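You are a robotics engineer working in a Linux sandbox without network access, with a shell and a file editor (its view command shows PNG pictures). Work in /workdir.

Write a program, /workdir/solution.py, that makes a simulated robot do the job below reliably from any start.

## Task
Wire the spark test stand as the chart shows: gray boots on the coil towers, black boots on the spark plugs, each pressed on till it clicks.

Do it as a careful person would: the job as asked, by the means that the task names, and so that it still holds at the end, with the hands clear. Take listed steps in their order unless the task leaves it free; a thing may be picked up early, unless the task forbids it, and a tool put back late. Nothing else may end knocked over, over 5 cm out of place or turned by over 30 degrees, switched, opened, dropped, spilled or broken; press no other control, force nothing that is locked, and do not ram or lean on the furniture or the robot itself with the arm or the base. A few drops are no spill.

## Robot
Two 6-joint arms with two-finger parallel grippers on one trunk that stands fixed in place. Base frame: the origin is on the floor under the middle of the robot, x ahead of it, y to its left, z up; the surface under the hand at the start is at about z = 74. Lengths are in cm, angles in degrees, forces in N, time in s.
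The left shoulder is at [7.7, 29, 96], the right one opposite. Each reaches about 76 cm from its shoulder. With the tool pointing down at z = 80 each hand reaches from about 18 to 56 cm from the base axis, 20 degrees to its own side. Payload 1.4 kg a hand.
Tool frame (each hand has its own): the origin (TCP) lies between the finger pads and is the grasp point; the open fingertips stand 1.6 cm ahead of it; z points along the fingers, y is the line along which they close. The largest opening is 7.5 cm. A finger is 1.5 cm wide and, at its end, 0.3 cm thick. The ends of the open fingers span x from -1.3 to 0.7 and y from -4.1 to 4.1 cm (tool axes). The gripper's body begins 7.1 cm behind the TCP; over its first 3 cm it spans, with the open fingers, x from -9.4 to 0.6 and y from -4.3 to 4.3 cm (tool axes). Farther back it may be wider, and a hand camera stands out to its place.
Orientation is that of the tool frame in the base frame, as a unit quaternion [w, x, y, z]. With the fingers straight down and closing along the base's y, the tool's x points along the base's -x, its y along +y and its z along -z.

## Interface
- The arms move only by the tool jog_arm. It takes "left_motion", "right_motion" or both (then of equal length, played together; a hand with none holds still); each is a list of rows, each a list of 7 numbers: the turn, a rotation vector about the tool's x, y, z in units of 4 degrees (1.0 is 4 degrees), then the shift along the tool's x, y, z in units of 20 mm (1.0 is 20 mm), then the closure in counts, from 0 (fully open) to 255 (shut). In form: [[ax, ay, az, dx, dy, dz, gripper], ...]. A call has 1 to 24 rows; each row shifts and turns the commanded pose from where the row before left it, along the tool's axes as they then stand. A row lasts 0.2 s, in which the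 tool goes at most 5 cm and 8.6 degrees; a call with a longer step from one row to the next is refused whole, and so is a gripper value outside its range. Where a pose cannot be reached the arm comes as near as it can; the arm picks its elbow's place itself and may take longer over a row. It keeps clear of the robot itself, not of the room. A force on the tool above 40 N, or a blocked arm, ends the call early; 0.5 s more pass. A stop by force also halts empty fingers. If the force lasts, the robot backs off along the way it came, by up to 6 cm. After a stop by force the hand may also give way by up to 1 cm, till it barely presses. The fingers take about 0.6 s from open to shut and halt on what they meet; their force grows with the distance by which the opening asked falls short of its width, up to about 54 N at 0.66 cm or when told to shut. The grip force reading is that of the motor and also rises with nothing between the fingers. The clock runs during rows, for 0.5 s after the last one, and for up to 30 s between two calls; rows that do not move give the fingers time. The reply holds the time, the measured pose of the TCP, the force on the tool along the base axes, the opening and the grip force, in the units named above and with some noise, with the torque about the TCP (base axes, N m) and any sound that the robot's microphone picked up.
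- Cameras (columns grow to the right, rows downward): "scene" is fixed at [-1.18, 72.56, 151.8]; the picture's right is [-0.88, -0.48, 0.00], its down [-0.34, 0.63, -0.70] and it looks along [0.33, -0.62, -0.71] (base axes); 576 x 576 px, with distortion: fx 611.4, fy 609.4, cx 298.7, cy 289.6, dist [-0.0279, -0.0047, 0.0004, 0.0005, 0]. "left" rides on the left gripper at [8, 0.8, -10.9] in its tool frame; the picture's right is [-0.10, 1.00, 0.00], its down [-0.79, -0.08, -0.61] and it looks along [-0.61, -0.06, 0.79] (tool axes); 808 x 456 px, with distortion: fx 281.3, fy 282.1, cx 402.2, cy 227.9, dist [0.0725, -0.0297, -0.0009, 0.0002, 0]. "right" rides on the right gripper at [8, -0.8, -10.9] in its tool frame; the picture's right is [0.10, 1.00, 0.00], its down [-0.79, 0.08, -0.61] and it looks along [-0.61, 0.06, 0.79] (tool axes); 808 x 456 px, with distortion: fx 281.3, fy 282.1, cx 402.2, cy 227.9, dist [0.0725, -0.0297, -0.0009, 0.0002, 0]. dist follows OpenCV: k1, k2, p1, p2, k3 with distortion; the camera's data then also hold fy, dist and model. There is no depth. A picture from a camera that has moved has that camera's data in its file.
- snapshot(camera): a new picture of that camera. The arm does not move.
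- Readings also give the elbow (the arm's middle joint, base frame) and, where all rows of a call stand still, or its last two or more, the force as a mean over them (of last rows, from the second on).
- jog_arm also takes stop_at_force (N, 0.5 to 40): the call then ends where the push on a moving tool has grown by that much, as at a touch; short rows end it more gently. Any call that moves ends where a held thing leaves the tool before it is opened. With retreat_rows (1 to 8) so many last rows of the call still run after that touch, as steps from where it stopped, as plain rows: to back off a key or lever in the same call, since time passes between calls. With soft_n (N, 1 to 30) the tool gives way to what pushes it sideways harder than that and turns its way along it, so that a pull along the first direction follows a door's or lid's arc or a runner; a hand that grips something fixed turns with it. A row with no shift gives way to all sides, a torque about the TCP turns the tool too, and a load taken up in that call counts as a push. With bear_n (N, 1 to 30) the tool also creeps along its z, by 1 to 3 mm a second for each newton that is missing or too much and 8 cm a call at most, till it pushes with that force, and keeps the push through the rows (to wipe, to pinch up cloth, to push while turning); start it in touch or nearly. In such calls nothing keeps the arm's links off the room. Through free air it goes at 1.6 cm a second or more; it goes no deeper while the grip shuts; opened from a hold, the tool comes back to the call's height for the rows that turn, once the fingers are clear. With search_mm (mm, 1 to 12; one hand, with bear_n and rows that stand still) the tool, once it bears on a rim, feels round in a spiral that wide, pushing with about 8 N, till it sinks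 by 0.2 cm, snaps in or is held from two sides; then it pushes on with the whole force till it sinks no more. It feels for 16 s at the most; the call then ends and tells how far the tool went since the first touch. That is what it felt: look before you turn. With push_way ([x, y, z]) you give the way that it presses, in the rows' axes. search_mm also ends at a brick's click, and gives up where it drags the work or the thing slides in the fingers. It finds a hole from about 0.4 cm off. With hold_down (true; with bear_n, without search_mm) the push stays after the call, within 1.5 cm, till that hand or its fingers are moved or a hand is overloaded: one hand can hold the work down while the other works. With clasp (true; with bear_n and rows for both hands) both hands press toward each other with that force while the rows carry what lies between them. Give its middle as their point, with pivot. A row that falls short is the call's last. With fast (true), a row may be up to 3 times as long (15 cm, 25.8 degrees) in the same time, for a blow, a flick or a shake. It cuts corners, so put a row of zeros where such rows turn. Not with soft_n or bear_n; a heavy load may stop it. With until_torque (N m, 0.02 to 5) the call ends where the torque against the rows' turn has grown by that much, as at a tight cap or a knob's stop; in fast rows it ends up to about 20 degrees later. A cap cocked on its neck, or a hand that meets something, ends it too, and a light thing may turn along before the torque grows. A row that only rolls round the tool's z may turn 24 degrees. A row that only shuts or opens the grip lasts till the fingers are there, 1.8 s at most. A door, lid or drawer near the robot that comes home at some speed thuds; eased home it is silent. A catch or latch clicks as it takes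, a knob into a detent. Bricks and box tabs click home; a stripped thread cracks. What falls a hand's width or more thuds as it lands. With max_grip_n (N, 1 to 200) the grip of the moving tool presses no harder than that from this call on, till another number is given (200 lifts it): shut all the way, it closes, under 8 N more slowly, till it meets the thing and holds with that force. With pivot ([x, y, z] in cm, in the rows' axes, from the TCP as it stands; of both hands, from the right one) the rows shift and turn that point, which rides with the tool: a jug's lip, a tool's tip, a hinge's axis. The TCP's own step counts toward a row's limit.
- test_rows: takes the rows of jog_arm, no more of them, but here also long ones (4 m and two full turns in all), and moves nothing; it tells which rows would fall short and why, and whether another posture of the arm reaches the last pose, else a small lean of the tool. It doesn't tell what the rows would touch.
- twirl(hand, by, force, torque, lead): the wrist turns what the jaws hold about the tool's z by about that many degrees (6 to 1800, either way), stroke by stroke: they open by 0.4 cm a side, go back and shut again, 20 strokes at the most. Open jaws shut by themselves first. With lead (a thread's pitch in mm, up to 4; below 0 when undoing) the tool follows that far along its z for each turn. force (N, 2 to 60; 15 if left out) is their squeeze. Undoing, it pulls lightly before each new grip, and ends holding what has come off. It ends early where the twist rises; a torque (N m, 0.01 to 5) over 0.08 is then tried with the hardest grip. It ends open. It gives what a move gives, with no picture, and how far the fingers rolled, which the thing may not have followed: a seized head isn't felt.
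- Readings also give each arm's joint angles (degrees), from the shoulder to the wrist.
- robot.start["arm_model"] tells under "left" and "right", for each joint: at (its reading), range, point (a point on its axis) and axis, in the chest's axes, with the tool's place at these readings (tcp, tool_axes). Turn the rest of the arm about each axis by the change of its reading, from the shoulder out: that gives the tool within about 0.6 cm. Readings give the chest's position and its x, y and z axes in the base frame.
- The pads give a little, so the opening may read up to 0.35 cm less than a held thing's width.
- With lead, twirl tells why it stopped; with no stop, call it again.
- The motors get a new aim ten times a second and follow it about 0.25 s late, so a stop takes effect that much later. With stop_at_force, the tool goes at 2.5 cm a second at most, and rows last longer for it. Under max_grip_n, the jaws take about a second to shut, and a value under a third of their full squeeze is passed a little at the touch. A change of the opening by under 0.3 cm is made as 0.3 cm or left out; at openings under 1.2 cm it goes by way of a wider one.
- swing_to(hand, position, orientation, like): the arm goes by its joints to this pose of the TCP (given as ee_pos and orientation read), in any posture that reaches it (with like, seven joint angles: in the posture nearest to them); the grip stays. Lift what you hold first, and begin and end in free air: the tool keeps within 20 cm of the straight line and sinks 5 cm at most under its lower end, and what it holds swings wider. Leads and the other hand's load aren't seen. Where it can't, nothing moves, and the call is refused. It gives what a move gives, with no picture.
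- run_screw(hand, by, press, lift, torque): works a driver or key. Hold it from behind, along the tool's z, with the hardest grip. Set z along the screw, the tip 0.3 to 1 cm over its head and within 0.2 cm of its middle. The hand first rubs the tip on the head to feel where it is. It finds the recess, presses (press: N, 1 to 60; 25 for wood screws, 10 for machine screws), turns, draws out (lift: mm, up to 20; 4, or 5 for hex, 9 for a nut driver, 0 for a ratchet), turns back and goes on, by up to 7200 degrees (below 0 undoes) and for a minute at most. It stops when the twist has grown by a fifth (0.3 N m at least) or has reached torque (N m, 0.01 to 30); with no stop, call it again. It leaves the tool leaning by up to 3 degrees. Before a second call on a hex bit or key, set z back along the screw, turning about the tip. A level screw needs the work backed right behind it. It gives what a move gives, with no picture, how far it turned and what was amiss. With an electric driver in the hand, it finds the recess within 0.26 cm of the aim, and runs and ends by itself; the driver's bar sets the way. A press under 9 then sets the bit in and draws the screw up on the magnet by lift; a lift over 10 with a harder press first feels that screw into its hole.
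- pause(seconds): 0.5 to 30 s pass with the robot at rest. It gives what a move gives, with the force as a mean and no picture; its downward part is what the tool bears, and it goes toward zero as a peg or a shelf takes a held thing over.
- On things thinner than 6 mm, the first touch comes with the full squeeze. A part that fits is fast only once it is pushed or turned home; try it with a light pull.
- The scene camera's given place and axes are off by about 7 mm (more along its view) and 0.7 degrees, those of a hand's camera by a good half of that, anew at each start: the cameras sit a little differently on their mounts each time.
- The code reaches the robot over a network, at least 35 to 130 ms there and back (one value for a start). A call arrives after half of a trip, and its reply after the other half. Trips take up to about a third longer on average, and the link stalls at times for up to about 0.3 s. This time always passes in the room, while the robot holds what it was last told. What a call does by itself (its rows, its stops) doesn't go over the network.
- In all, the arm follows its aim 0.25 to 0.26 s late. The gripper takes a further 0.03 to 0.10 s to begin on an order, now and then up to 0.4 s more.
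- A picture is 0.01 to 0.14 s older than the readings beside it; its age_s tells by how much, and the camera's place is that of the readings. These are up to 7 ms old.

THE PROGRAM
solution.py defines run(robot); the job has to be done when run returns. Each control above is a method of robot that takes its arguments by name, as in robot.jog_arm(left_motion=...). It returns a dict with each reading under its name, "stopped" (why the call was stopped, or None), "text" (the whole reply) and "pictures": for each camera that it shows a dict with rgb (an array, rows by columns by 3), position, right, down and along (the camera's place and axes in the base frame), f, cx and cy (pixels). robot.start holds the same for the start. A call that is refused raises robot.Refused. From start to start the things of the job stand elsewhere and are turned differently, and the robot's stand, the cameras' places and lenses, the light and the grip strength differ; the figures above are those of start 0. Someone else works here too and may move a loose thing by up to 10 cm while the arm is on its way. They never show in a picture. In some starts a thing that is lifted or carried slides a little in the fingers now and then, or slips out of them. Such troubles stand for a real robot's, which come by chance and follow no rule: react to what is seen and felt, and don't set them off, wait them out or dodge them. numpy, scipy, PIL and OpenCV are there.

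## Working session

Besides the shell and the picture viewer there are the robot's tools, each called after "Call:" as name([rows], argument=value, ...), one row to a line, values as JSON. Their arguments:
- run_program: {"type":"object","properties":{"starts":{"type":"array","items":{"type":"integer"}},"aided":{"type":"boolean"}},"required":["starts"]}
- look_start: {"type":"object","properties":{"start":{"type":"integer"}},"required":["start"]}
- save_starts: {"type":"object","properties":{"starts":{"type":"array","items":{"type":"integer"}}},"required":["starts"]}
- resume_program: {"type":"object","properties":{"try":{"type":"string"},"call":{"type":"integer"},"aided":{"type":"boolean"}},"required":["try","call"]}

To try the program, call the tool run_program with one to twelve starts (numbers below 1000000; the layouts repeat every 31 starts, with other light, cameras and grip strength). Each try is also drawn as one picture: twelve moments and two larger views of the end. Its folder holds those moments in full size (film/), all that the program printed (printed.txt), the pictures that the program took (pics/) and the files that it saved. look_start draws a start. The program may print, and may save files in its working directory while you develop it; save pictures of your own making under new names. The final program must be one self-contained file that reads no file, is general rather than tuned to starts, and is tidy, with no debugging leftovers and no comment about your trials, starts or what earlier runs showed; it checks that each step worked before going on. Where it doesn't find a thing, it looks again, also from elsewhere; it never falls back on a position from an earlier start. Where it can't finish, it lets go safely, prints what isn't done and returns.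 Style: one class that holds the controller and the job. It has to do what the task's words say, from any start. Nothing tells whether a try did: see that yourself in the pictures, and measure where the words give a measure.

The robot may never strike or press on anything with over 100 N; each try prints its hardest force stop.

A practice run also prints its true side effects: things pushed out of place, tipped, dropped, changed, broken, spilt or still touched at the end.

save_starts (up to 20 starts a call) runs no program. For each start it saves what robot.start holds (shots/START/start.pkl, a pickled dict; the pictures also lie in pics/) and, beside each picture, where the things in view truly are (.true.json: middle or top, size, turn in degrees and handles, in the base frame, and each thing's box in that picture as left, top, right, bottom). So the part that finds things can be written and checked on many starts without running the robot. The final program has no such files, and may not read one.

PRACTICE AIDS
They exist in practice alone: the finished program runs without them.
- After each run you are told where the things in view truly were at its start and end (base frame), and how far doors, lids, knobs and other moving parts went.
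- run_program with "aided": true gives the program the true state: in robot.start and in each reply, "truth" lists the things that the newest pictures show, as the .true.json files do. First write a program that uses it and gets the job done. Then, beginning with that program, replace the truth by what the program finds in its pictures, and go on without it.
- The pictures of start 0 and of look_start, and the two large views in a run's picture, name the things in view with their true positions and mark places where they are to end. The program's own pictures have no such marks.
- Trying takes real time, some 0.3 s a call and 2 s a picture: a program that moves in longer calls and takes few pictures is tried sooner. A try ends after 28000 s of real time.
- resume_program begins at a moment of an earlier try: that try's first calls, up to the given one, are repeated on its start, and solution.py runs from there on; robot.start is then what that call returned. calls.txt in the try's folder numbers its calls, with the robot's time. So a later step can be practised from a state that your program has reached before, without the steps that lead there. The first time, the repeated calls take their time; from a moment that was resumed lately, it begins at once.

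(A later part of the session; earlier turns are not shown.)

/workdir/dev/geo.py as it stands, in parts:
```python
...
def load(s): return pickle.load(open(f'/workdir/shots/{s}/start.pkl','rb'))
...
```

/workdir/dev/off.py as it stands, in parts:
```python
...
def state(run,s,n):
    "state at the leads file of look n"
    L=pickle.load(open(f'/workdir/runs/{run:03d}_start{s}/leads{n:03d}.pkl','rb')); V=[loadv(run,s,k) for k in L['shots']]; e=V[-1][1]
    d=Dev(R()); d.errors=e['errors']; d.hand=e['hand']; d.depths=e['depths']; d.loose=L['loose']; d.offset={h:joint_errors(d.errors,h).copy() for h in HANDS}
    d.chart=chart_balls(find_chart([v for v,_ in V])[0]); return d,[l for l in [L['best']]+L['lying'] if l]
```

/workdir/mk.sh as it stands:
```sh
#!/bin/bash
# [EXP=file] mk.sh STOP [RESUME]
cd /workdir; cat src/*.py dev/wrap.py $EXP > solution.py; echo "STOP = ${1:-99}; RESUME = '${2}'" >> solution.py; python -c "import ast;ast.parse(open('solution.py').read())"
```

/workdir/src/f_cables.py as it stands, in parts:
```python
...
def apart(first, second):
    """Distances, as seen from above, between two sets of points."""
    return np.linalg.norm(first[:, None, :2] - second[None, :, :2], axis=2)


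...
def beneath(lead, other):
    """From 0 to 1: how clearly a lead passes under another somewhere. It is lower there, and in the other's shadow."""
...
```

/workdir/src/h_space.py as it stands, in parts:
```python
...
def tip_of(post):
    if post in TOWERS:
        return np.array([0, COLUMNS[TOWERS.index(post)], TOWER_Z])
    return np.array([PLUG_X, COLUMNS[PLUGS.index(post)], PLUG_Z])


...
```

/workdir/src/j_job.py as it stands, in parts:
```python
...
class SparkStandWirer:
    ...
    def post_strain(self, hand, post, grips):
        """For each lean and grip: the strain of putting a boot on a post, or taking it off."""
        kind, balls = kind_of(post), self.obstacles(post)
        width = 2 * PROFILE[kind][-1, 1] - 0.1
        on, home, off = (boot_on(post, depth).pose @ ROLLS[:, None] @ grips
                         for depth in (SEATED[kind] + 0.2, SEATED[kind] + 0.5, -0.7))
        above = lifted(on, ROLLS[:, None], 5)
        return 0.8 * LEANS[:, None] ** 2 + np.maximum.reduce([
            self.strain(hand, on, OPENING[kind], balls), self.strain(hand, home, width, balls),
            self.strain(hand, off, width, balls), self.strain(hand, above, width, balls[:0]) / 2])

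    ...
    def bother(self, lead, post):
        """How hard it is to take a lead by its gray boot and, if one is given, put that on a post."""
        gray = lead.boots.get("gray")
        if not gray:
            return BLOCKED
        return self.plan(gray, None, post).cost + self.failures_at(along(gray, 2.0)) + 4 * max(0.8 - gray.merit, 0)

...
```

```bash
cd /workdir; sed -i 's/SEATED\[kind\] + 0.5, -0.7))/SEATED[kind] + 0.5, -1.0))/' src/j_job.py; ./mk.sh 99; python dev/t65.py | head -36; grep -n "== op\|#\|!!" runs/034_start493/log.txt | cut -c1-200 | sed -n '/C->C/,$p' | head -60
```

```text
493 D x30.2 cost 0.45 [1.45 0.   0.96] y-0 l0 p9 housing 0.98 open 0.98 body 1.14 1.14
493 E x30.3 cost 0.25 [1.62 0.   0.9 ] y-0 l0 p17 housing 1.13 open 1.05 body 0.41 -0.03
493 F x30.3 cost 0.26 [1.62 0.   0.9 ] y-0 l0 p17 housing 1.13 open 1.05 body 0.37 -0.13
493 G x30.3 cost 0.29 [1.68 0.   0.93] y-0 l0 p13 housing 0.94 open 0.94 body 0.88 0.68
493 H x30.3 cost 0.28 [1.62 0.11 0.89] y-0 l-7 p17 housing 1.01 open 0.94 body 0.27 -0.24
493 C x30.4 cost 2.03 [1.98 0.11 0.92] y-0 l-7 p13 housing 0.57 open 0.53 body 0.41 0.03
493 B x30.3 cost 2.51 [2.28 0.11 0.92] y-0 l-7 p13 housing 0.32 open 0.32 body 0.37 0.01
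487 D x30.7 cost 0.29 [1.68 0.   0.93] y-0 l0 p13 housing 0.94 open 0.94 body 1.06 0.56
487 E x30.8 cost 0.29 [1.68 0.   0.93] y-0 l0 p13 housing 0.94 open 0.94 body 0.85 0.86
487 F x30.8 cost 0.45 [1.45 0.   0.96] y-0 l0 p9 housing 0.98 open 0.98 body 1.51 1.52
487 G x30.9 cost 0.45 [1.45 0.   0.96] y-0 l0 p9 housing 0.98 open 0.98 body 1.39 1.40
487 H x30.9 cost 0.45 [1.45 0.   0.96] y-0 l0 p9 housing 0.98 open 0.98 body 1.27 1.27
487 C x30.8 cost 0.45 [1.38 0.11 0.92] y-0 l-7 p13 housing 1.06 open 0.61 body 0.92 0.53
487 B x30.8 cost 0.47 [1.38 0.11 0.92] y-0 l-7 p13 housing 1.03 open 0.55 body 0.85 0.49
487 A x30.9 cost 0.40 [1.68 0.11 0.92] y-0 l-7 p13 housing 0.87 open 0.59 body 1.06 0.47
459 D x30.9 cost 0.31 [1.68 0.   0.93] y-0 l0 p13 housing 0.94 open 0.94 body 0.71 0.71
459 E x31.0 cost 0.30 [1.68 0.   0.93] y-0 l0 p13 housing 0.94 open 0.94 body 0.83 0.55
459 F x31.1 cost 0.29 [1.68 0.   0.93] y-0 l0 p13 housing 0.94 open 0.94 body 0.72 0.61
459 G x31.1 cost 0.29 [1.68 0.   0.93] y-0 l0 p13 housing 0.94 open 0.94 body 0.76 0.61
459 H x31.1 cost 0.29 [1.68 0.   0.93] y-0 l0 p13 housing 0.94 open 0.94 body 0.78 0.60
459 C x31.1 cost 0.52 [1.68 0.11 0.92] y-0 l-7 p13 housing 0.82 open 0.59 body 0.63 0.40
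459 B x31.1 cost 0.63 [1.68 0.11 0.92] y-0 l-7 p13 housing 0.82 open 0.52 body 0.55 0.37
459 A x31.1 cost 0.62 [1.45 0.23 0.93] y-0 l-14 p9 housing 0.85 open 0.85 body 1.02 0.72
456 D x30.7 cost 0.29 [1.68 0.   0.93] y-0 l0 p13 housing 0.94 open 0.94 body 0.97 0.52
456 E x30.8 cost 0.29 [1.68 0.   0.93] y-0 l0 p13 housing 0.94 open 0.94 body 0.85 0.85
456 F x30.8 cost 0.45 [1.45 0.   0.96] y-0 l0 p9 housing 0.98 open 0.98 body 1.49 1.50
456 G x30.8 cost 0.45 [1.45 0.   0.96] y-0 l0 p9 housing 0.98 open 0.98 body 1.38 1.38
456 H x30.8 cost 0.45 [1.45 0.   0.96] y-0 l0 p9 housing 0.98 open 0.98 body 1.26 1.26
456 C x30.8 cost 0.45 [1.38 0.11 0.92] y-0 l-7 p13 housing 1.06 open 0.62 body 0.92 0.50
456 B x30.8 cost 0.47 [1.38 0.11 0.92] y-0 l-7 p13 housing 1.03 open 0.56 body 0.78 0.48
465 D x35.8 cost 0.06 [1.9  0.   0.53] y-0 l0 p27 housing 1.07 open 1.07 body 2.03 1.44
465 E x36.0 cost 0.06 [1.9  0.   0.53] y-0 l0 p27 housing 1.07 open 0.96 body 0.77 0.15
465 F x35.9 cost 0.06 [1.9  0.   0.53] y-0 l0 p27 housing 1.07 open 0.96 body 0.75 0.12
465 G x35.9 cost 0.06 [1.9  0.   0.53] y-0 l0 p27 housing 1.07 open 0.95 body 0.76 0.13
465 H x35.9 cost 0.06 [1.9  0.   0.53] y-0 l0 p27 housing 1.07 open 0.95 body 0.85 0.23
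465 C x36.0 cost 0.09 [1.9  0.06 0.53] y-0 l-7 p27 housing 1.00 open 0.67 body 2.30 1.71
890:== op 15 C->C c731 t1091 real 1960
904:    # LEAD look 147 g[-11.78  21.35   0.97] yaw-94 up1 m1.04 wing 1 ends 2 others 2
906:    # PINCHPLAN cost 0.68 [-5.57 34.17  1.77] y-100 l-5 p-0
908:    # PINCH look 148
912:      !! call 746 stopped in row 2 (left hand): the force on the tool changed by as much as was asked; the commanded pose now lies on the row's line, as far along as the tool got ["stopped in row 
918:      !! swing 755
931:    # LEAD look 152 g[-8.85 25.04  0.96] yaw-95 up-0 m1.04 wing 1 ends 2 others 2
970:      !! call 793 stopped in row 2 (left hand): the force on the tool passed its limit at 40 N (the readings are from after the stop); the commanded pose is now the measured one ['stopped in row 2
1001:      !! call 823 stopped in row 2 (left hand): the force on the tool passed its limit at 40 N (the readings are from after the stop); the commanded pose is now the measured one ['stopped in row 
1036:      !! call 856 stopped in row 2 (left hand): the force on the tool passed its limit at 43 N (the readings are from after the stop); the commanded pose is now the measured one ['stopped in row 
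1085:    # NOTE c899 look 161 the boot wouldn't go on
1088:== op 16 C->C c905 t1324 real 2500
1089:      !! swing 907
1102:    # LEAD look 165 g[-8.61 25.07  0.74] yaw-93 up-1 m1.04 wing 1 ends 2 others 2
1143:      !! call 947 stopped in row 2 (left hand): the force on the tool passed its limit at 40 N (the readings are from after the stop); the commanded pose is now the measured one ['stopped in row 
1177:      !! call 978 stopped in row 2 (left hand): the force on the tool passed its limit at 40 N (the readings are from after the stop); the commanded pose is now the measured one ['stopped in row 
1213:      !! call 1012 None ['heard: snap']
1219:== op 17 C->3 c1017 t1461 real 2844
1220:      !! swing 1019
1226:    # BLACK look 175 b[-3.04 14.57  0.74] yaw23 up-1 m1.04
1236:    # DRAW b[-3.04 14.57  0.74] yaw23 up-1 m1.04 (-1, 4, 0) left 0.12 [-7.46 12.73  1.96] y23 l-8 p-10
1237:    # PINCH look 176
1241:      !! call 1027 stopped in row 2 (left hand): the force on the tool changed by as much as was asked; the commanded pose now lies on the row's line, as far along as the tool got ["stopped in ro
1246:      !! swing 1036
1252:    # BLACK look 178 b[-4.21 18.55  0.85] yaw40 up-1 m1.04
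1289:== op 18 B->B c1070 t1544 real 3015
1301:    # LEAD look 188 g[11.91 22.01  0.81] yaw-54 up1 m1.04 wing 1 ends 2 others 1
1303:    # PINCHPLAN cost 0.63 [ 4.66 34.87  1.66] y97 l0 p-0
1316:    # LAY (1, 0.0)
1333:    # LEAD look 195 g[ 0.28 25.22  0.78] yaw-73 up-2 m1.04 wing 1 ends 2 others 1
1375:      !! call 1137 stopped in row 2 (left hand): the force on the tool passed its limit at 42 N (the readings are from after the stop); the commanded pose is now the measured one ['stopped in row
1408:      !! call 1170 stopped in row 2 (left hand): the force on the tool passed its limit at 40 N (the readings are from after the stop); the commanded pose is now the measured one ['stopped in row
1444:      !! call 1204 stopped in row 2 (left hand): the force on the tool passed its limit at 40 N (the readings are from after the stop); the commanded pose is now the measured one ['stopped in row
1460:      !! call 1218 stopped in row 3 (left hand): the force on the tool passed its limit at 40 N (the readings are from after the stop); the commanded pose is now the measured one ['stopped in row
1462:    # NOTE c1218 look 202 the hand met something before the post
1463:      !! call 1219 stopped in row 4 (left hand): the force on the tool passed its limit at 52 N (the readings are from after the stop); the commanded pose is now the measured one ['stopped in row
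1466:== op 19 B->B c1222 t1743 real 3566
1467:      !! swing 1224
1478:    # LEAD look 206 g[17.63 16.86  1.06] yaw-74 up2 m0.72 wing 1 ends 2 others 1
1504:    # NOTE c1256 look 212 the boot has turned in the fingers
1507:== op 20 B->B c1263 t1822 real 3739
1521:    # LEAD look 216 g[20.67 15.99  1.  ] yaw-76 up3 m1.00 wing 1 ends 2 others 3
1544:    # NOTE c1292 look 221 the boot has turned in the fingers
1547:== op 21 B->B c1298 t1892 real 3885
1559:    # LEAD look 225 g[20.76 15.38  1.05] yaw-74 up4 m1.00 wing 1 ends 2 others 2
1599:      !! call 1343 stopped in row 2 (left hand): the force on the tool passed its limit at 40 N (the readings are from after the stop); the commanded pose is now the measured one ['stopped in row
1629:      !! call 1371 stopped in row 2 (left hand): the force on the tool passed its limit at 40 N (the readings are from after the stop); the commanded pose is now the measured one ['stopped in row
1661:      !! call 1402 stopped in row 2 (left hand): the force on the tool passed its limit at 40 N (the readings are from after the stop); the commanded pose is now the measured one ['stopped in row
1709:    # NOTE c1447 look 234 the boot wouldn't go on
```

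```bash
cd /workdir; sed -i 's/SEATED\[kind\] + 0.5, -1.0))/SEATED[kind] + 0.5, -0.7))/' src/j_job.py; grep -n "== op\|#\|!!" runs/034_start475/log.txt | cut -c1-180 | sed -n '/B->B/,$p' | head -70; cat dev/lp.py
```

```text
830:== op 15 B->B c688 t973 real 1789
842:    # LEAD look 146 g[22.65 20.97  1.34] yaw-49 up-3 m0.97 wing 1 ends 2 others 1
843:    # PINCHPLAN cost 0.67 [13.53 31.17  1.66] y111 l0 p-0
845:    # PINCH look 147
868:    # LEAD look 151 g[19.3  31.49  1.33] yaw-68 up9 m1.04 wing -1 ends 2 others 3
869:    # PINCHPLAN cost 0.58 [14.05 45.03  1.66] y134 l0 p-0
871:    # PINCH look 152
875:      !! call 725 stopped in row 3 (left hand): the force on the tool changed by as much as was asked; the commanded pose now lies on the row's line, as far along as the tool g
883:      !! swing 736
895:    # LEAD look 156 g[13.36 32.04  1.05] yaw-100 up1 m0.63 wing -1 ends 2 others 1
896:    # PINCHPLAN cost 0.14 [ 8.92 44.25  2.02] y-52 l0 p-0
904:    # NOTE c748 look 158 the boot isn't where it was seen
907:== op 16 B->B c750 t1105 real 2026
919:    # LEAD look 162 g[15.39 10.85  0.92] yaw-94 up-1 m0.91 wing 1 ends 2 others 1
921:    # PINCHPLAN cost 0.70 [20.95 23.11  1.66] y-101 l0 p-0
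923:    # PINCH look 163
943:    # LEAD look 167 g[18.13 19.2   1.48] yaw-94 up3 m1.04 wing 1 ends 2 others 1
985:      !! call 819 None ['heard: snap']
991:== op 17 B->2 c824 t1216 real 2311
997:    # BLACK look 176 b[-3.1  17.56  0.93] yaw16 up-1 m1.03
1034:      !! call 862 None ['heard: snap']
1040:== op 18 A->A c867 t1271 real 2440
1051:    # LEAD look 186 g[13.26 32.06  1.07] yaw-101 up2 m0.67 wing -1 ends 2 others 0
1052:    # PINCHPLAN cost 0.14 [ 8.18 44.94  1.92] y-48 l0 p-0
1054:    # PINCH look 187
1073:    # LEAD look 191 g[21.92 35.91  1.04] yaw-84 up2 m0.70 wing -1 ends 2 others 0
1074:    # PINCHPLAN cost 0.32 [16.67 44.91  2.01] y-55 l0 p-0
1086:    # NOTE c904 look 194 the fingers didn't shut on the boot alone
1089:== op 19 A->A c908 t1340 real 2565
1100:    # LEAD look 198 g[23.18 36.49  1.13] yaw-51 up2 m0.97 wing -1 ends 2 others 0
1101:    # PINCHPLAN cost 0.27 [13.47 47.67  1.81] y-26 l0 p-0
1103:    # PINCH look 199
1122:    # LEAD look 203 g[16.38 37.79  1.21] yaw-60 up3 m1.03 wing 1 ends 2 others 0
1201:      !! call 1010 None ['heard: snap']
1207:== op 20 C->1 c1015 t1482 real 2948
1247:      !! call 1049 None ['heard: snap']
1253:== op 21 A->3 c1054 t1524 real 3059
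1259:    # BLACK look 219 b[-2.99  5.35  0.86] yaw-26 up-0 m1.01
1269:    # DRAW b[-2.99  5.35  0.86] yaw-26 up-0 m1.01 (-4, 3, 0) left 2.24 [-7.28  7.46  1.93] y-44 l-8 p11
1270:    # PINCH look 220
1283:    # BLACK look 222 b[-3.04  5.3   0.91] yaw-30 up1 m1.04
1293:    # DRAW b[-3.04  5.3   0.91] yaw-30 up1 m1.04 (-6, 0, 0) right 2.3 [-7.18  7.68  1.76] y-30 l0 p11
1295:    # PINCH look 223
1301:      !! call 1088 None ["right hand out of reach, approached as far as the arm can: row 4 (row 4: the arm would meet the robot's body; short by 0.5 cm and 0.0 degrees)"]
1304:      !! swing 1098
1311:    # BLACK look 225 b[-3.05  5.51  0.85] yaw-30 up0 m1.03
1314:    # NOTE c1102 look 225 the hand can't get at the boot
1317:== op 22 A->3 c1104 t1629 real 3269
1323:    # BLACK look 227 b[-3.06  5.5   0.85] yaw-30 up-0 m1.04
1333:    # DRAW b[-3.06  5.5   0.85] yaw-30 up-0 m1.04 (-4, 3, 0) left 1.51 [-7.22  7.87  1.76] y-48 l0 p11
1334:    # PINCH look 228
1340:      !! call 1118 None ["left hand out of reach, approached as far as the arm can: row 4 (row 4: the arm would meet the robot's body; short by 0.8 cm and 0.0 degrees)"]
1343:      !! swing 1127
1349:    # BLACK look 230 b[-3.    5.33  0.89] yaw-27 up0 m1.01
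1359:    # DRAW b[-3.    5.33  0.89] yaw-27 up0 m1.01 (-4, 3, 0) left 2.27 [-7.26  7.51  1.93] y-45 l-8 p11
1360:    # PINCH look 231
1373:    # BLACK look 233 b[-3.02  5.68  0.85] yaw-29 up-0 m1.04
1376:    # NOTE c1146 look 233 the hand can't get at the boot
1379:== op 23 A->3 c1148 t1719 real 3460
1385:    # BLACK look 235 b[-3.01  5.65  0.84] yaw-29 up-1 m1.04
1395:    # DRAW b[-3.01  5.65  0.84] yaw-29 up-1 m1.04 (-4, 0, 0) left 1.46 [-7.19  7.99  1.76] y-47 l0 p11
1396:    # PINCH look 236
1402:      !! call 1161 None ["left hand out of reach, approached as far as the arm can: row 3 (row 3: the arm would meet the robot's body; short by 0.5 cm and 0.0 degrees)", 'hear
1405:      !! swing 1166
1416:    # BLACK look 240 b[-5.8   8.33  5.75] yaw-30 up-2 m0.93
1429:    # NOTE c1176 look 241 the boot isn't where it was seen
1432:== op 24 A->3 c1179 t1812 real 3638
1443:    # BLACK look 245 b[-4.44  5.88  3.32] yaw-29 up-2 m0.73
1453:    # DRAW b[-4.44  5.88  3.32] yaw-29 up-2 m0.73 (-6, 0, 0) left 0.08 [-8.63  8.18  3.47] y-29 l0 p5
1454:    # PINCH look 246
import sys,pickle; sys.path.insert(0,'/workdir/dev')
from vv import *
def leadpic(run,s,n,ks,sc=1.5,crop=(150,660,0,330)):
    L=pickle.load(open(f'/workdir/runs/{run:03d}_start{s}/leads{n:03d}.pkl','rb')); ims=[]
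    for k in ks:
        v,d=loadv(run,s,L['shots'][k]); im=bgr(v,sc,.7)
        for l,c in zip([L['best']]+L['lying'],[(0,255,0),(255,255,0),(255,0,255),(0,255,255),(255,0,0)]):
            dots(im,project(v,l.points),sc,c,1)
        ims.append(im[int(crop[2]*sc):int(crop[3]*sc),int(crop[0]*sc):int(crop[1]*sc)])
    return ims
if __name__=='__main__':
    ims=[]
    for a in sys.argv[1:]:
        run,s,n,ks=a.split(':'); ims+=leadpic(int(run),int(s),int(n),[int(k) for k in ks])
    show(ims,2,1,['']*len(ims))
```

```bash
cd /workdir/dev; python lp.py 34:475:186:23 34:475:191:23 34:475:198:23 34:475:203:23
```

```text
(no output)
```

View /workdir/dev/z.png

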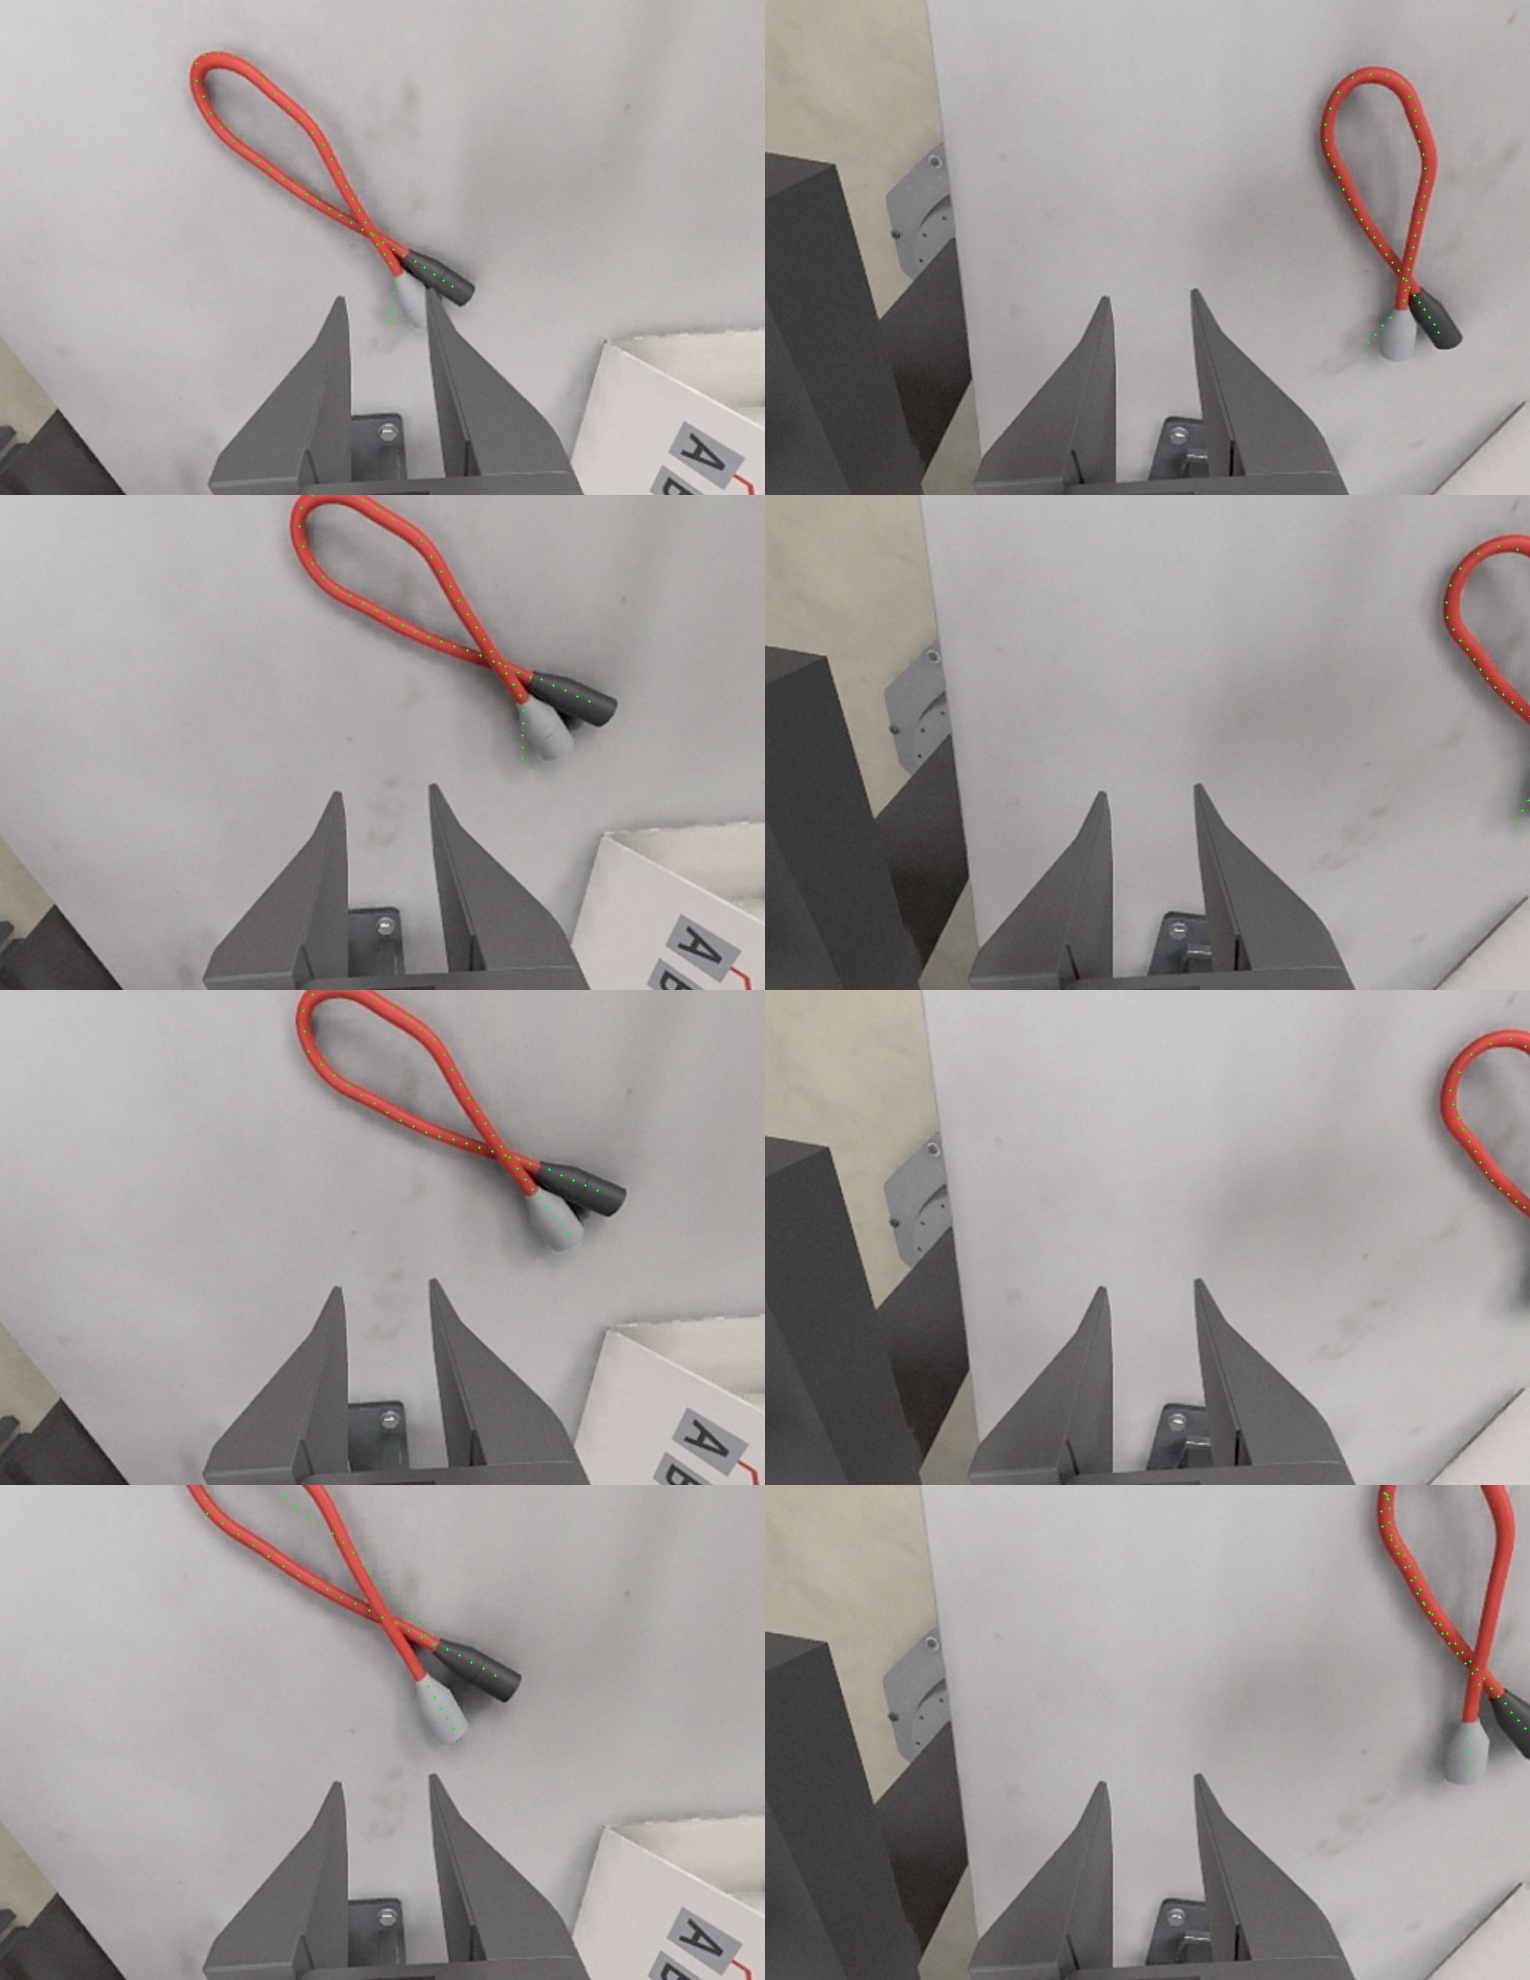

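```bash
cd /workdir; grep -n "== op\|#\|!!\|loose" runs/034_start466/log.txt | cut -c1-260 | sed -n '/C->C/,$p' | head -50
```

```text
774:== op 13 C->C c635 t849 real 1524
784:    loose b[ 5.91 26.44  0.4 ] yaw-102 up-1 m1.04; g[ 1.79 27.62  0.95] yaw-100 up-0 m1.04; g[15.86 19.38  0.55] yaw-75 up1 m1.00; b[21.62 10.04  0.01] yaw-115 up2 m0.97; g[17.89 12.54  0.15] yaw-115 up1 m0.94; g[16.19 22.88  1.02] yaw-158 up-1 m0.52
788:    # LEAD look 127 g[ 1.79 27.62  0.95] yaw-100 up-0 m1.04 wing 1 ends 2 others 2
825:      !! call 676 None ['heard: snap']
831:== op 14 C->3 c680 t919 real 1661
836:    loose b[-3.6  15.84  0.83] yaw31 up-1 m1.04; g[15.36 19.46  0.93] yaw-84 up-2 m0.86; b[17.75 12.26  0.8 ] yaw-109 up-2 m0.71; g[ 6.79 -8.28  0.92] yaw-64 up-1 m0.64
837:    # BLACK look 135 b[-3.6  15.84  0.83] yaw31 up-1 m1.04
875:== op 15 B->B c719 t969 real 1765
884:    loose g[15.69 19.57  0.59] yaw-76 up0 m1.02; g[17.7  12.56  0.52] yaw-120 up7 m1.00; b[21.5  10.11  0.1 ] yaw-116 up2 m0.96; g[16.94 22.46  0.97] yaw-147 up-2 m0.53
887:    # LEAD look 145 g[17.7  12.56  0.52] yaw-120 up7 m1.00 wing 1 ends 2 others 1
889:    # PINCHPLAN cost 1.21 [20.73 25.37  1.87] y-123 l10 p-0
891:    # PINCH look 146
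908:    loose g[15.77 26.69  0.72] yaw-92 up5 m1.04; b[20.23 19.82  0.38] yaw-77 up-2 m1.04; b[22.4  27.05  0.34] yaw-83 up3 m1.04; g[15.67 19.47  0.8 ] yaw-76 up2 m1.03; g[15.1  34.94  1.03] yaw-44 up1 m0.43
911:    # LEAD look 150 g[15.67 19.47  0.8 ] yaw-76 up2 m1.03 wing 1 ends 2 others 1
913:    # PINCHPLAN cost 0.63 [17.52 33.4   1.66] y102 l0 p-0
915:    # PINCH look 151
932:    loose b[11.55 29.51  0.26] yaw-92 up-1 m1.04; b[18.59 32.71  0.31] yaw-85 up3 m1.04; g[ 9.77 33.73  0.71] yaw-103 up6 m1.01; g[ 7.57 30.49  0.71] yaw-89 up1 m0.98
934:    # LEAD look 155 g[ 7.57 30.49  0.71] yaw-89 up1 m0.98 wing 1 ends 2 others 1
973:      !! call 807 None ['heard: snap']
979:== op 16 B->2 c812 t1111 real 2104
984:    loose b[-8.85 24.2   0.98] yaw54 up-2 m1.04
985:    # BLACK look 163 b[-8.85 24.2   0.98] yaw54 up-2 m1.04
1022:      !! call 849 None ['heard: snap']
1028:== op 17 A->A c854 t1165 real 2242
1037:    loose g[-7.81 22.55  1.22] yaw67 up-5 m0.95; g[-13.49  24.79   0.68] yaw95 up3 m0.71
1048:    loose b[-12.65  25.41   1.03] yaw79 up4 m1.01; g[-7.63 22.5   1.09] yaw72 up1 m0.72; g[  7.7  -13.79   1.02] yaw-80 up0 m0.71; g[-1.32 -4.79  1.08] yaw49 up0 m0.62; g[-2.51  8.06  0.98] yaw-78 up-1 m-0.40
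1050:    # LEAD look 178 g[-7.63 22.5   1.09] yaw72 up1 m0.72 wing 1 ends 2 others 0
1091:      !! call 914 None ['heard: snap']
1097:== op 18 C->1 c919 t1270 real 2508
1136:      !! call 954 None ['heard: snap']
1142:== op 19 A->3 c959 t1313 real 2618
1147:    loose g[-1.03 13.09  1.2 ] yaw75 up4 m0.65; g[8.02 0.63 0.89] yaw-94 up-1 m0.62
1152:    loose g[5.76 5.89 3.39] yaw47 up-1 m0.76; g[8.12 2.75 0.81] yaw45 up-3 m0.71; g[7.76 3.09 1.13] yaw-119 up1 m0.66; g[6.41 3.87 1.15] yaw-66 up3 m0.62; g[10.9   2.89  3.63] yaw-65 up1 m0.62; g[4.07 8.47 6.04] yaw39 up-0 m0.60; g[-1.07 15.45  0.82] yaw5
1157:    loose g[ -1.05 -11.07   1.11] yaw-80 up2 m0.78; g[4.05 1.24 5.69] yaw65 up-4 m0.65; g[11.55 -1.    3.12] yaw84 up-6 m0.62; g[-2.55 -8.5   3.63] yaw-73 up3 m0.60; g[ 6.15 13.3   3.56] yaw46 up1 m-0.17; g[14.66 12.28  0.88] yaw87 up-3 m-0.23
1158:    # NOTE c971 look 195 the black boot wasn't found
1161:== op 20 A->3 c974 t1391 real 2758
1166:    loose 
1171:    loose g[5.19 6.16 3.54] yaw46 up1 m0.82; g[8.   2.97 1.07] yaw48 up1 m0.67; g[  5.   -10.33   3.49] yaw-68 up1 m0.66; g[11.38  2.47  3.21] yaw-86 up-4 m0.63; g[5.83 9.26 0.95] yaw72 up-1 m0.62; g[4.65 0.32 3.51] yaw-129 up-2 m0.61; g[7.11 9.15 0.86] y
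1176:    loose g[11.52 -1.03  3.17] yaw76 up-2 m0.71; g[ -1.26 -11.04   0.93] yaw-81 up-2 m0.63; g[ 6.71 -0.45  3.41] yaw77 up-2 m0.63; g[7.98 0.88 5.67] yaw68 up-2 m0.61; g[ 7.37 -2.45  0.77] yaw76 up-4 m0.60; g[ 6.57 13.11  3.33] yaw46 up-3 m-0.22; g[-7.04 -
1177:    # NOTE c986 look 201 the black boot wasn't found
1180:== op 21 A->3 c988 t1460 real 2877
1185:    loose g[7.37 1.05 0.99] yaw-75 up0 m0.70; b[10.25  5.67  0.81] yaw54 up3 m0.26
1190:    loose g[5.51 5.76 3.39] yaw36 up-1 m0.74; g[5.63 5.95 3.61] yaw-64 up2 m-0.13
1195:    loose b[2.   8.15 5.96] yaw-87 up3 m0.73; g[ 8.19 -0.59  3.38] yaw80 up-1 m0.61; g[11.57 -0.97  3.16] yaw81 up-4 m0.61; g[ 7.97 -8.09  0.97] yaw-67 up2 m0.61; g[ 5.22 13.56  3.62] yaw42 up2 m0.19; g[ 6.44 13.06  3.59] yaw43 up1 m-0.23; g[-7.04 -0.05  
1196:    # NOTE c1000 look 207 the black boot wasn't found
1199:== op 22 A->3 c1002 t1527 real 2995
1204:    loose 
1209:    loose g[7.31 3.22 1.02] yaw41 up0 m0.80; g[11.23  2.65  3.25] yaw-79 up-5 m0.70; g[5.76 3.62 0.75] yaw-74 up-4 m0.63; g[ 5.16 -1.66  0.96] yaw-101 up-1 m0.62; g[8.07 2.9  0.99] yaw-118 up-2 m0.37; g[6.87 8.73 0.85] yaw54 up-3 m0.34; g[7.61 3.71 1.03] 
1214:    loose g[ 7.12 -6.25  3.54] yaw-110 up0 m0.74; g[ -1.08 -11.05   1.02] yaw-78 up1 m0.68; g[-7.13  3.17  6.06] yaw15 up1 m0.67; g[-2.61 -8.48  3.56] yaw-74 up1 m0.60; g[ 6.83 13.21  3.54] yaw54 up2 m-0.23; g[14.47 12.29  1.08] yaw100 up1 m-0.27; g[-7.06
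1215:    # NOTE c1014 look 213 the black boot wasn't found
```

```bash
cd /workdir; cat > dev/t66.py <<'E'
exec(open('/workdir/dev/off.py').read())
import glob,re
out=[]
for f in sorted(glob.glob('/workdir/runs/03[34]_start*/leads*.pkl')):
    L=pickle.load(open(f,'rb'))
    for k,l in enumerate([L['best']]+L['lying']):
        P=l.points[5:-5]; D=np.linalg.norm(P[:,None]-P[None],axis=2); D[np.abs(np.arange(41)[:,None]-np.arange(41))<5]=9
        ov=(D.min(axis=1)<.55).sum(); uns=np.isnan(l.glow).all(axis=0)[5:-5].sum()
        out.append((f[14:],k,ov,uns,len(l.boots)))
print(len(out))
for o in out:
    if o[2]>4 or (o[3]>3 and o[1]==0): print(o)
E
python dev/t66.py
```

```text
674
('033_start436/leads075.pkl', 0, 0, 15, 2)
('033_start436/leads094.pkl', 0, 0, 17, 2)
('033_start456/leads132.pkl', 0, 0, 9, 2)
('033_start461/leads092.pkl', 0, 12, 17, 2)
('033_start461/leads097.pkl', 0, 0, 21, 1)
('034_start475/leads156.pkl', 0, 6, 0, 2)
('034_start477/leads127.pkl', 2, 5, 0, 2)
('034_start477/leads173.pkl', 0, 0, 17, 2)
('034_start477/leads178.pkl', 0, 0, 18, 2)
('034_start477/leads183.pkl', 0, 0, 18, 2)
('034_start477/leads200.pkl', 0, 0, 19, 2)
('034_start477/leads210.pkl', 0, 0, 4, 2)
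('034_start477/leads215.pkl', 0, 0, 19, 2)
('034_start477/leads220.pkl', 0, 0, 7, 2)
('034_start487/leads080.pkl', 0, 0, 10, 2)
```

```bash
cd /workdir/dev; python lp.py 34:466:145:12 34:466:150:12 34:466:155:23
```

```text
(no output)
```

View /workdir/dev/z.png

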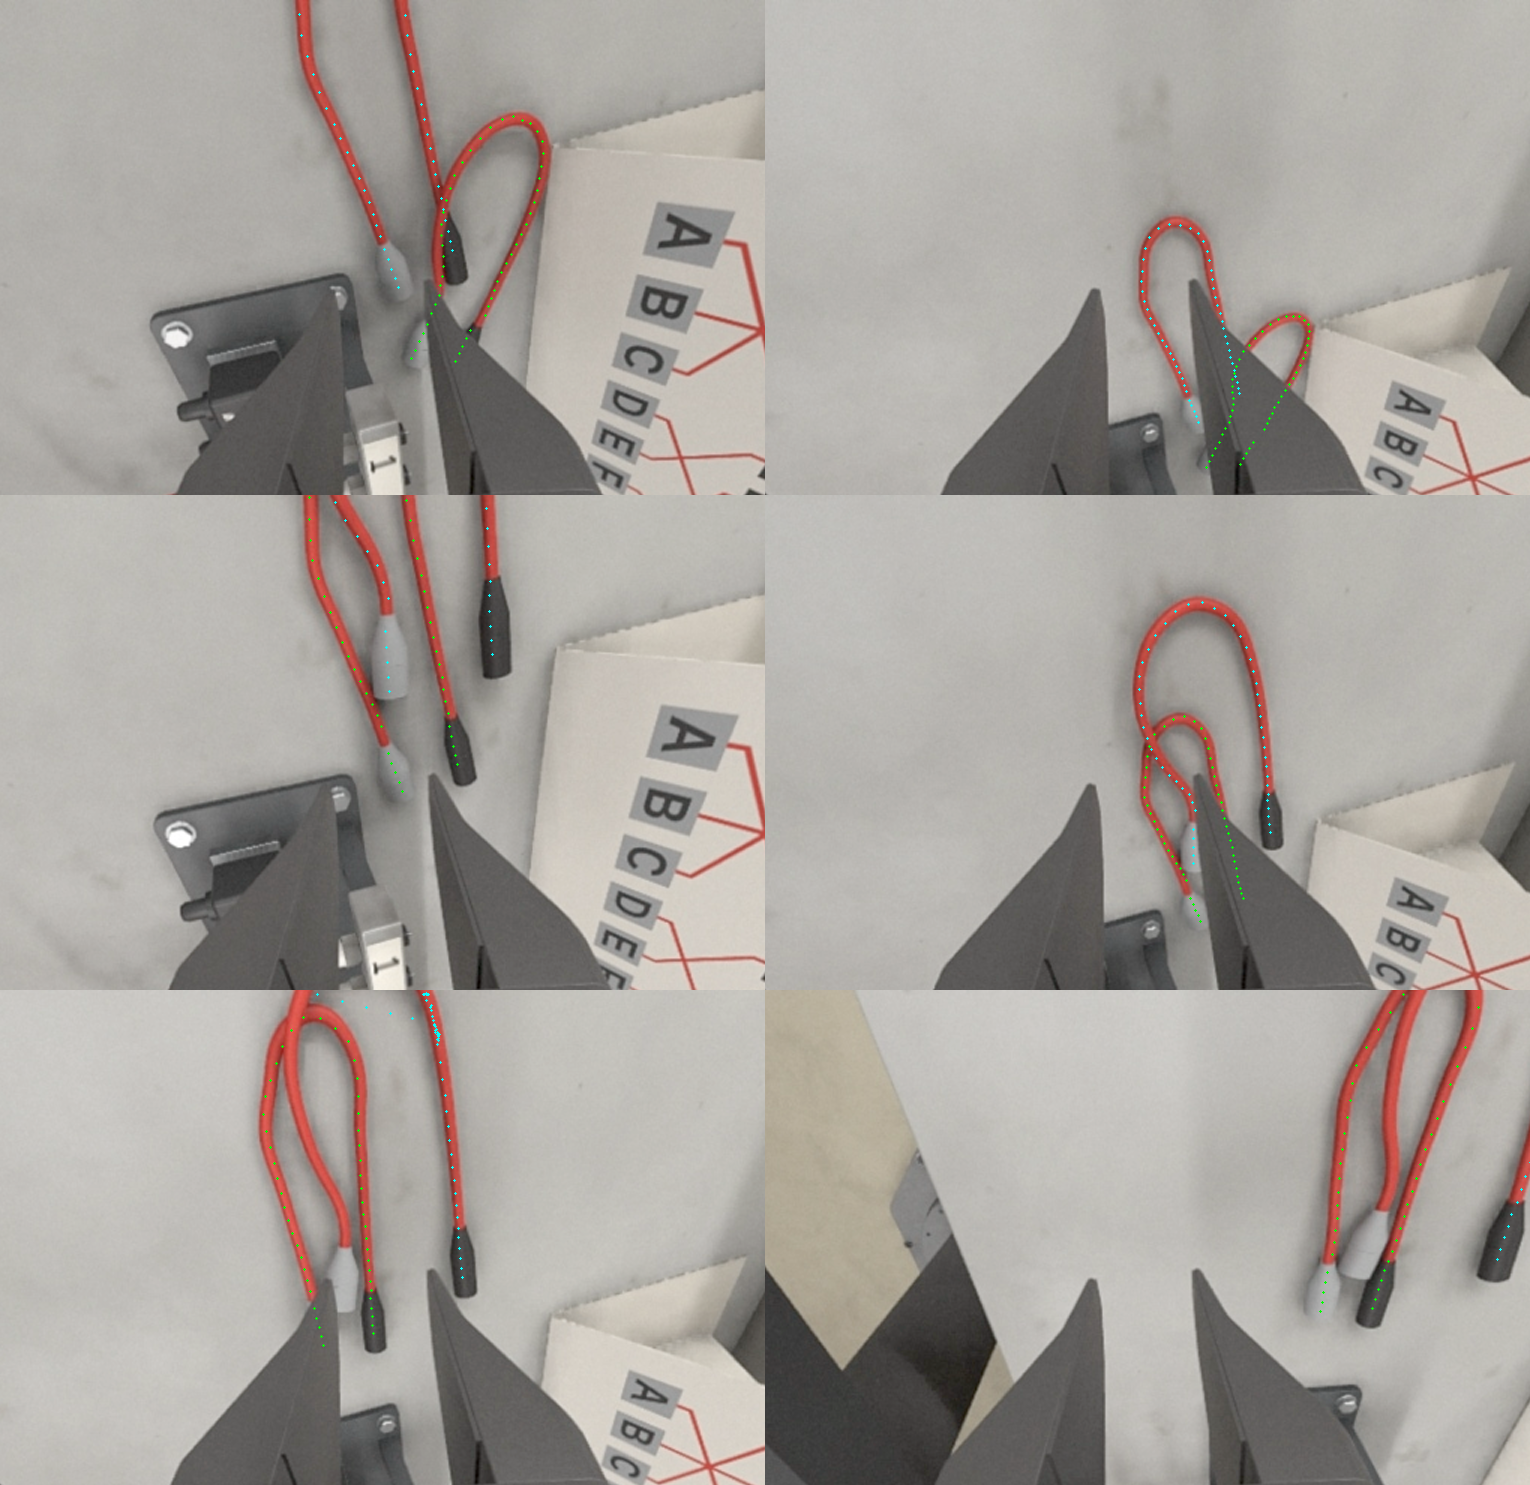

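```bash
cd /workdir; ./mk.sh 99; cat > dev/t67.py <<'E'
exec(open('/workdir/dev/off.py').read())
W=lambda *a:None
for n in (145,150,155):
    d,L=state(34,466,n)
    print(n,[[round(beneath(a,b),2) for b in L] for a in L],[round(d.bother(a,'B'),2) for a in L],[len(a.boots) for a in L],[round(.06*apart(a.points,tip_of('B')[None]-7*X).min(),2) for a in L])
    for a in L: print(a.points[::3,2])
E
python dev/t67.py; sed -n 887,932p runs/034_start466/log.txt | cut -c1-200; grep -n "def flagged" -A8 src/b_vision.py
```

```text
145 [[0.0, 0.0], [0.96, 0.0]] [47.85, 2.18] [2, 1] [1.43, 1.46]
[ 0.76  0.45  0.26  0.25  0.26  0.31  0.48  0.74  0.51  0.13  0.   -0.07 -0.19 -0.36 -0.54 -0.64  0.1 ]
[ 0.6   0.58  0.2   0.21  0.23  0.25  0.22  0.19  0.17 -0.02 -0.24 -0.21 -0.19 -0.09 -0.06  0.01  0.01]
150 [[0.0, 0.0], [0.71, 0.0]] [1.69, 0.13] [2, 2] [1.46, 1.63]
[ 0.33  0.41  0.25  0.17  0.08  0.   -0.07 -0.1  -0.13  0.23  0.19  0.07  0.05  0.08  0.14  0.15  0.81]
[ 0.4   0.29  0.44  0.31  0.25  0.28  0.3   0.35  0.35  0.17 -0.08 -0.09  0.01  0.15  0.26  0.25  0.74]
155 [[0.0, 0.0], [0.0, 0.0]] [0.19, 5.0] [2, 1] [1.42, 2.0]
[ 0.24  0.28  0.25  0.25  0.25  0.25  0.22  0.25  0.09 -0.19 -0.18 -0.05  0.2   0.51  0.8   1.03  0.72]
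[ 0.37  0.26  0.4   0.29  0.25  0.25  0.24  0.99  3.2   5.42  7.68  9.93 12.2  14.43 16.66 18.85 18.85]
    # LEAD look 145 g[17.7  12.56  0.52] yaw-120 up7 m1.00 wing 1 ends 2 others 1
    plan g[17.7  12.56  0.52] yaw-120 up7 m1.00 -> left cost 47.87 grip [ 1.54 -0.21  0.83] y0 l14 p22 cpu 0.1
    # PINCHPLAN cost 1.21 [20.73 25.37  1.87] y-123 l10 p-0
    plan g[17.7  12.56  0.52] yaw-120 up7 m1.00 -> left cost 12.30 grip [ 2.32 -0.24  0.97] y180 l-14 p1 cpu 0.1
    # PINCH look 146
    travel c729 t992 l [20.73 25.37  5.87] y-123 l10 p-0 err [0.38 0.08 0.29] q [  14.   70.   36.   65.   87. -108.]
    look 146 c730 l share 0.00 at [21.12 25.46  6.15] y-122 l10 p-0 corr [0. 0. 0.] [0. 0. 0.] gap 2.05 cpu 2.3
    reach c733 [20.31 25.64  2.67] y-123 l10 p-0 [0.31 0.04 0.21] [ 0.42 -0.04  0.15] [ 0.4  -0.02  0.44] F [-10.8, 2.6, 2.4]
    squeeze gap 0.55 52.9
    follow c737 [21.23 25.69  4.47] y-123 l11 p-1 F [-9.9, 1.4, -0.4] gap 0.55
    follow c738 [13.54 39.68  3.07] y-93 l11 p-1 F [-2.5, -0.1, 1.2] gap 0.55
    reach c740 [12.95 39.68  5.38] y-93 l11 p-1 [ 0.4  -0.12 -0.06] F [0.2, 0.7, -1.4]
    reach c741 [13.35 39.56  8.31] y-93 l11 p-1 [ 0.22  0.01 -0.08] F [8.4, -0.4, -1.6]
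    travel c742 t1008 l [-4.66 26.11 15.75] y-90 l0 p-0 err [ 0.24 -0.2  -0.06] q [ 25.  18. 103.  60.  90. -65.]
    look 147 c743 l share 0.86 at [-4.33 25.81 15.77] y-90 l0 p0 corr [ 0.09 -0.1   0.09] [-0.24  0.1   0.05] gap 3.24 cpu 2.1
    travel c744 t1012 l [11.29 26.11 15.04] y-90 l15 p-0 err [ 0.17 -0.05  0.08] q [ 19.  38.  75.  53.  94. -72.]
    look 148 c745 l share 0.93 at [11.38 25.9  15.17] y-89 l15 p0 corr [-0.08 -0.17  0.05] [-0.2  -0.02  0.15] gap 3.24 cpu 2.0
    travel c746 t1014 l [ 9.29 40.11 15.04] y-90 l15 p-0 err [ 0.11 -0.07 -0.2 ] q [  1.  28.  92.  46.  90. -89.]
    look 149 c747 l share -1.00 at [ 9.4  40.04 14.85] y-90 l15 p-0 corr [0. 0. 0.] [0. 0. 0.] gap 3.24 cpu 2.0
    travel c748 t1018 l [-4.66 40.11 15.75] y-90 l0 p-0 err [ 0.25 -0.17 -0.11] q [  1.  11. 111.  58.  90. -89.]
    look 150 c749 l share -1.00 at [-4.41 39.94 15.64] y-90 l0 p-0 corr [0. 0. 0.] [0. 0. 0.] gap 3.24 cpu 2.6
    loose g[15.77 26.69  0.72] yaw-92 up5 m1.04; b[20.23 19.82  0.38] yaw-77 up-2 m1.04; b[22.4  27.05  0.34] yaw-83 up3 m1.04; g[15.67 19.47  0.8 ] yaw-76 up2 m1.03; g[15.1  34.94  1.03] yaw-44 up1 m
    plan g[15.67 19.47  0.8 ] yaw-76 up2 m1.03 -> left cost 1.71 grip [1.55 0.   0.57] y-0 l0 p45 cpu 0.1
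    plan g[15.77 26.69  0.72] yaw-92 up5 m1.04 -> left cost 0.21 grip [1.92 0.   0.9 ] y-0 l0 p17 cpu 0.1
    # LEAD look 150 g[15.67 19.47  0.8 ] yaw-76 up2 m1.03 wing 1 ends 2 others 1
    plan g[15.67 19.47  0.8 ] yaw-76 up2 m1.03 -> left cost 1.71 grip [1.55 0.   0.57] y-0 l0 p45 cpu 0.1
    # PINCHPLAN cost 0.63 [17.52 33.4   1.66] y102 l0 p-0
    plan g[15.67 19.47  0.8 ] yaw-76 up2 m1.03 -> left cost 1.78 grip [1.55 0.   0.57] y-0 l0 p45 cpu 0.1
    # PINCH look 151
    travel c752 t1031 l [17.52 33.4   5.66] y102 l0 p-0 err [ 0.16 -0.17  0.03] q [ -2.  71.  33.  76.  90. 100.]
    look 151 c753 l share 0.00 at [17.68 33.23  5.69] y102 l-0 p0 corr [0. 0. 0.] [0. 0. 0.] gap 2.05 cpu 2.8
    reach c755 [17.62 33.42  2.46] y102 l0 p-0 [ 0.24 -0.15  0.16] [ 0.19 -0.03 -0.02] F [-7.5, -0.3, 0.0]
    squeeze gap 0.55 52.7
    follow c759 [17.45 33.36  3.63] y102 l1 p0 F [-3.8, -0.3, -1.9] gap 0.55
    follow c760 [11.78 43.25  2.22] y72 l1 p1 F [0.3, -1.0, 1.0] gap 0.55
    reach c762 [11.73 43.27  4.67] y72 l1 p0 [ 0.19 -0.04 -0.1 ] F [-0.5, 0.0, -0.9]
    reach c763 [11.92 43.23  7.57] y72 l1 p0 [0.25 0.04 0.05] F [-7.9, -2.3, -0.3]
    travel c765 t1052 l [-4.66 26.11 15.75] y-90 l0 p-0 err [ 0.17  0.02 -0.19] q [ 25.  18. 103.  60.  90. -65.]
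    look 152 c766 l share 0.84 at [-4.38 26.11 15.63] y-90 l0 p0 corr [ 0.11 -0.02  0.07] [-0.21  0.03  0.17] gap 3.15 cpu 2.4
    travel c767 t1055 l [11.29 26.11 15.04] y-90 l15 p-0 err [ 0.21 -0.09 -0.04] q [ 19.  38.  75.  53.  94. -72.]
    look 153 c768 l share 1.00 at [11.41 25.82 15.03] y-89 l15 p0 corr [-0.09 -0.2   0.03] [-0.2  -0.    0.12] gap 3.15 cpu 2.0
    travel c769 t1057 l [ 9.29 40.11 15.04] y-90 l15 p-0 err [-0.06 -0.02 -0.07] q [  1.  28.  93.  46.  90. -90.]
    look 154 c770 l share -1.00 at [ 9.23 40.09 14.98] y-90 l15 p-0 corr [0. 0. 0.] [0. 0. 0.] gap 3.15 cpu 2.1
    travel c771 t1060 l [-4.66 40.11 15.75] y-90 l0 p-0 err [ 0.39 -0.12 -0.18] q [  1.  11. 111.  58.  90. -89.]
    look 155 c772 l share -1.00 at [-4.27 39.99 15.57] y-90 l0 p-0 corr [0. 0. 0.] [0. 0. 0.] gap 3.15 cpu 2.7
    loose b[11.55 29.51  0.26] yaw-92 up-1 m1.04; b[18.59 32.71  0.31] yaw-85 up3 m1.04; g[ 9.77 33.73  0.71] yaw-103 up6 m1.01; g[ 7.57 30.49  0.71] yaw-89 up1 m0.98
62:def flagged(mask, pixels):
63-    """Whether pixels lie on a mask or outside the picture."""
64-    column, row = np.moveaxis(np.rint(pixels).astype(int), -1, 0)
65-    rows, columns = mask.shape
66-    outside = (column < 2) | (row < 2) | (column >= columns - 2) | (row >= rows - 2)
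67-    return outside | mask[np.clip(row, 0, rows - 1), np.clip(column, 0, columns - 1)]
68-
69-
70-def grown(mask, pixels):
```

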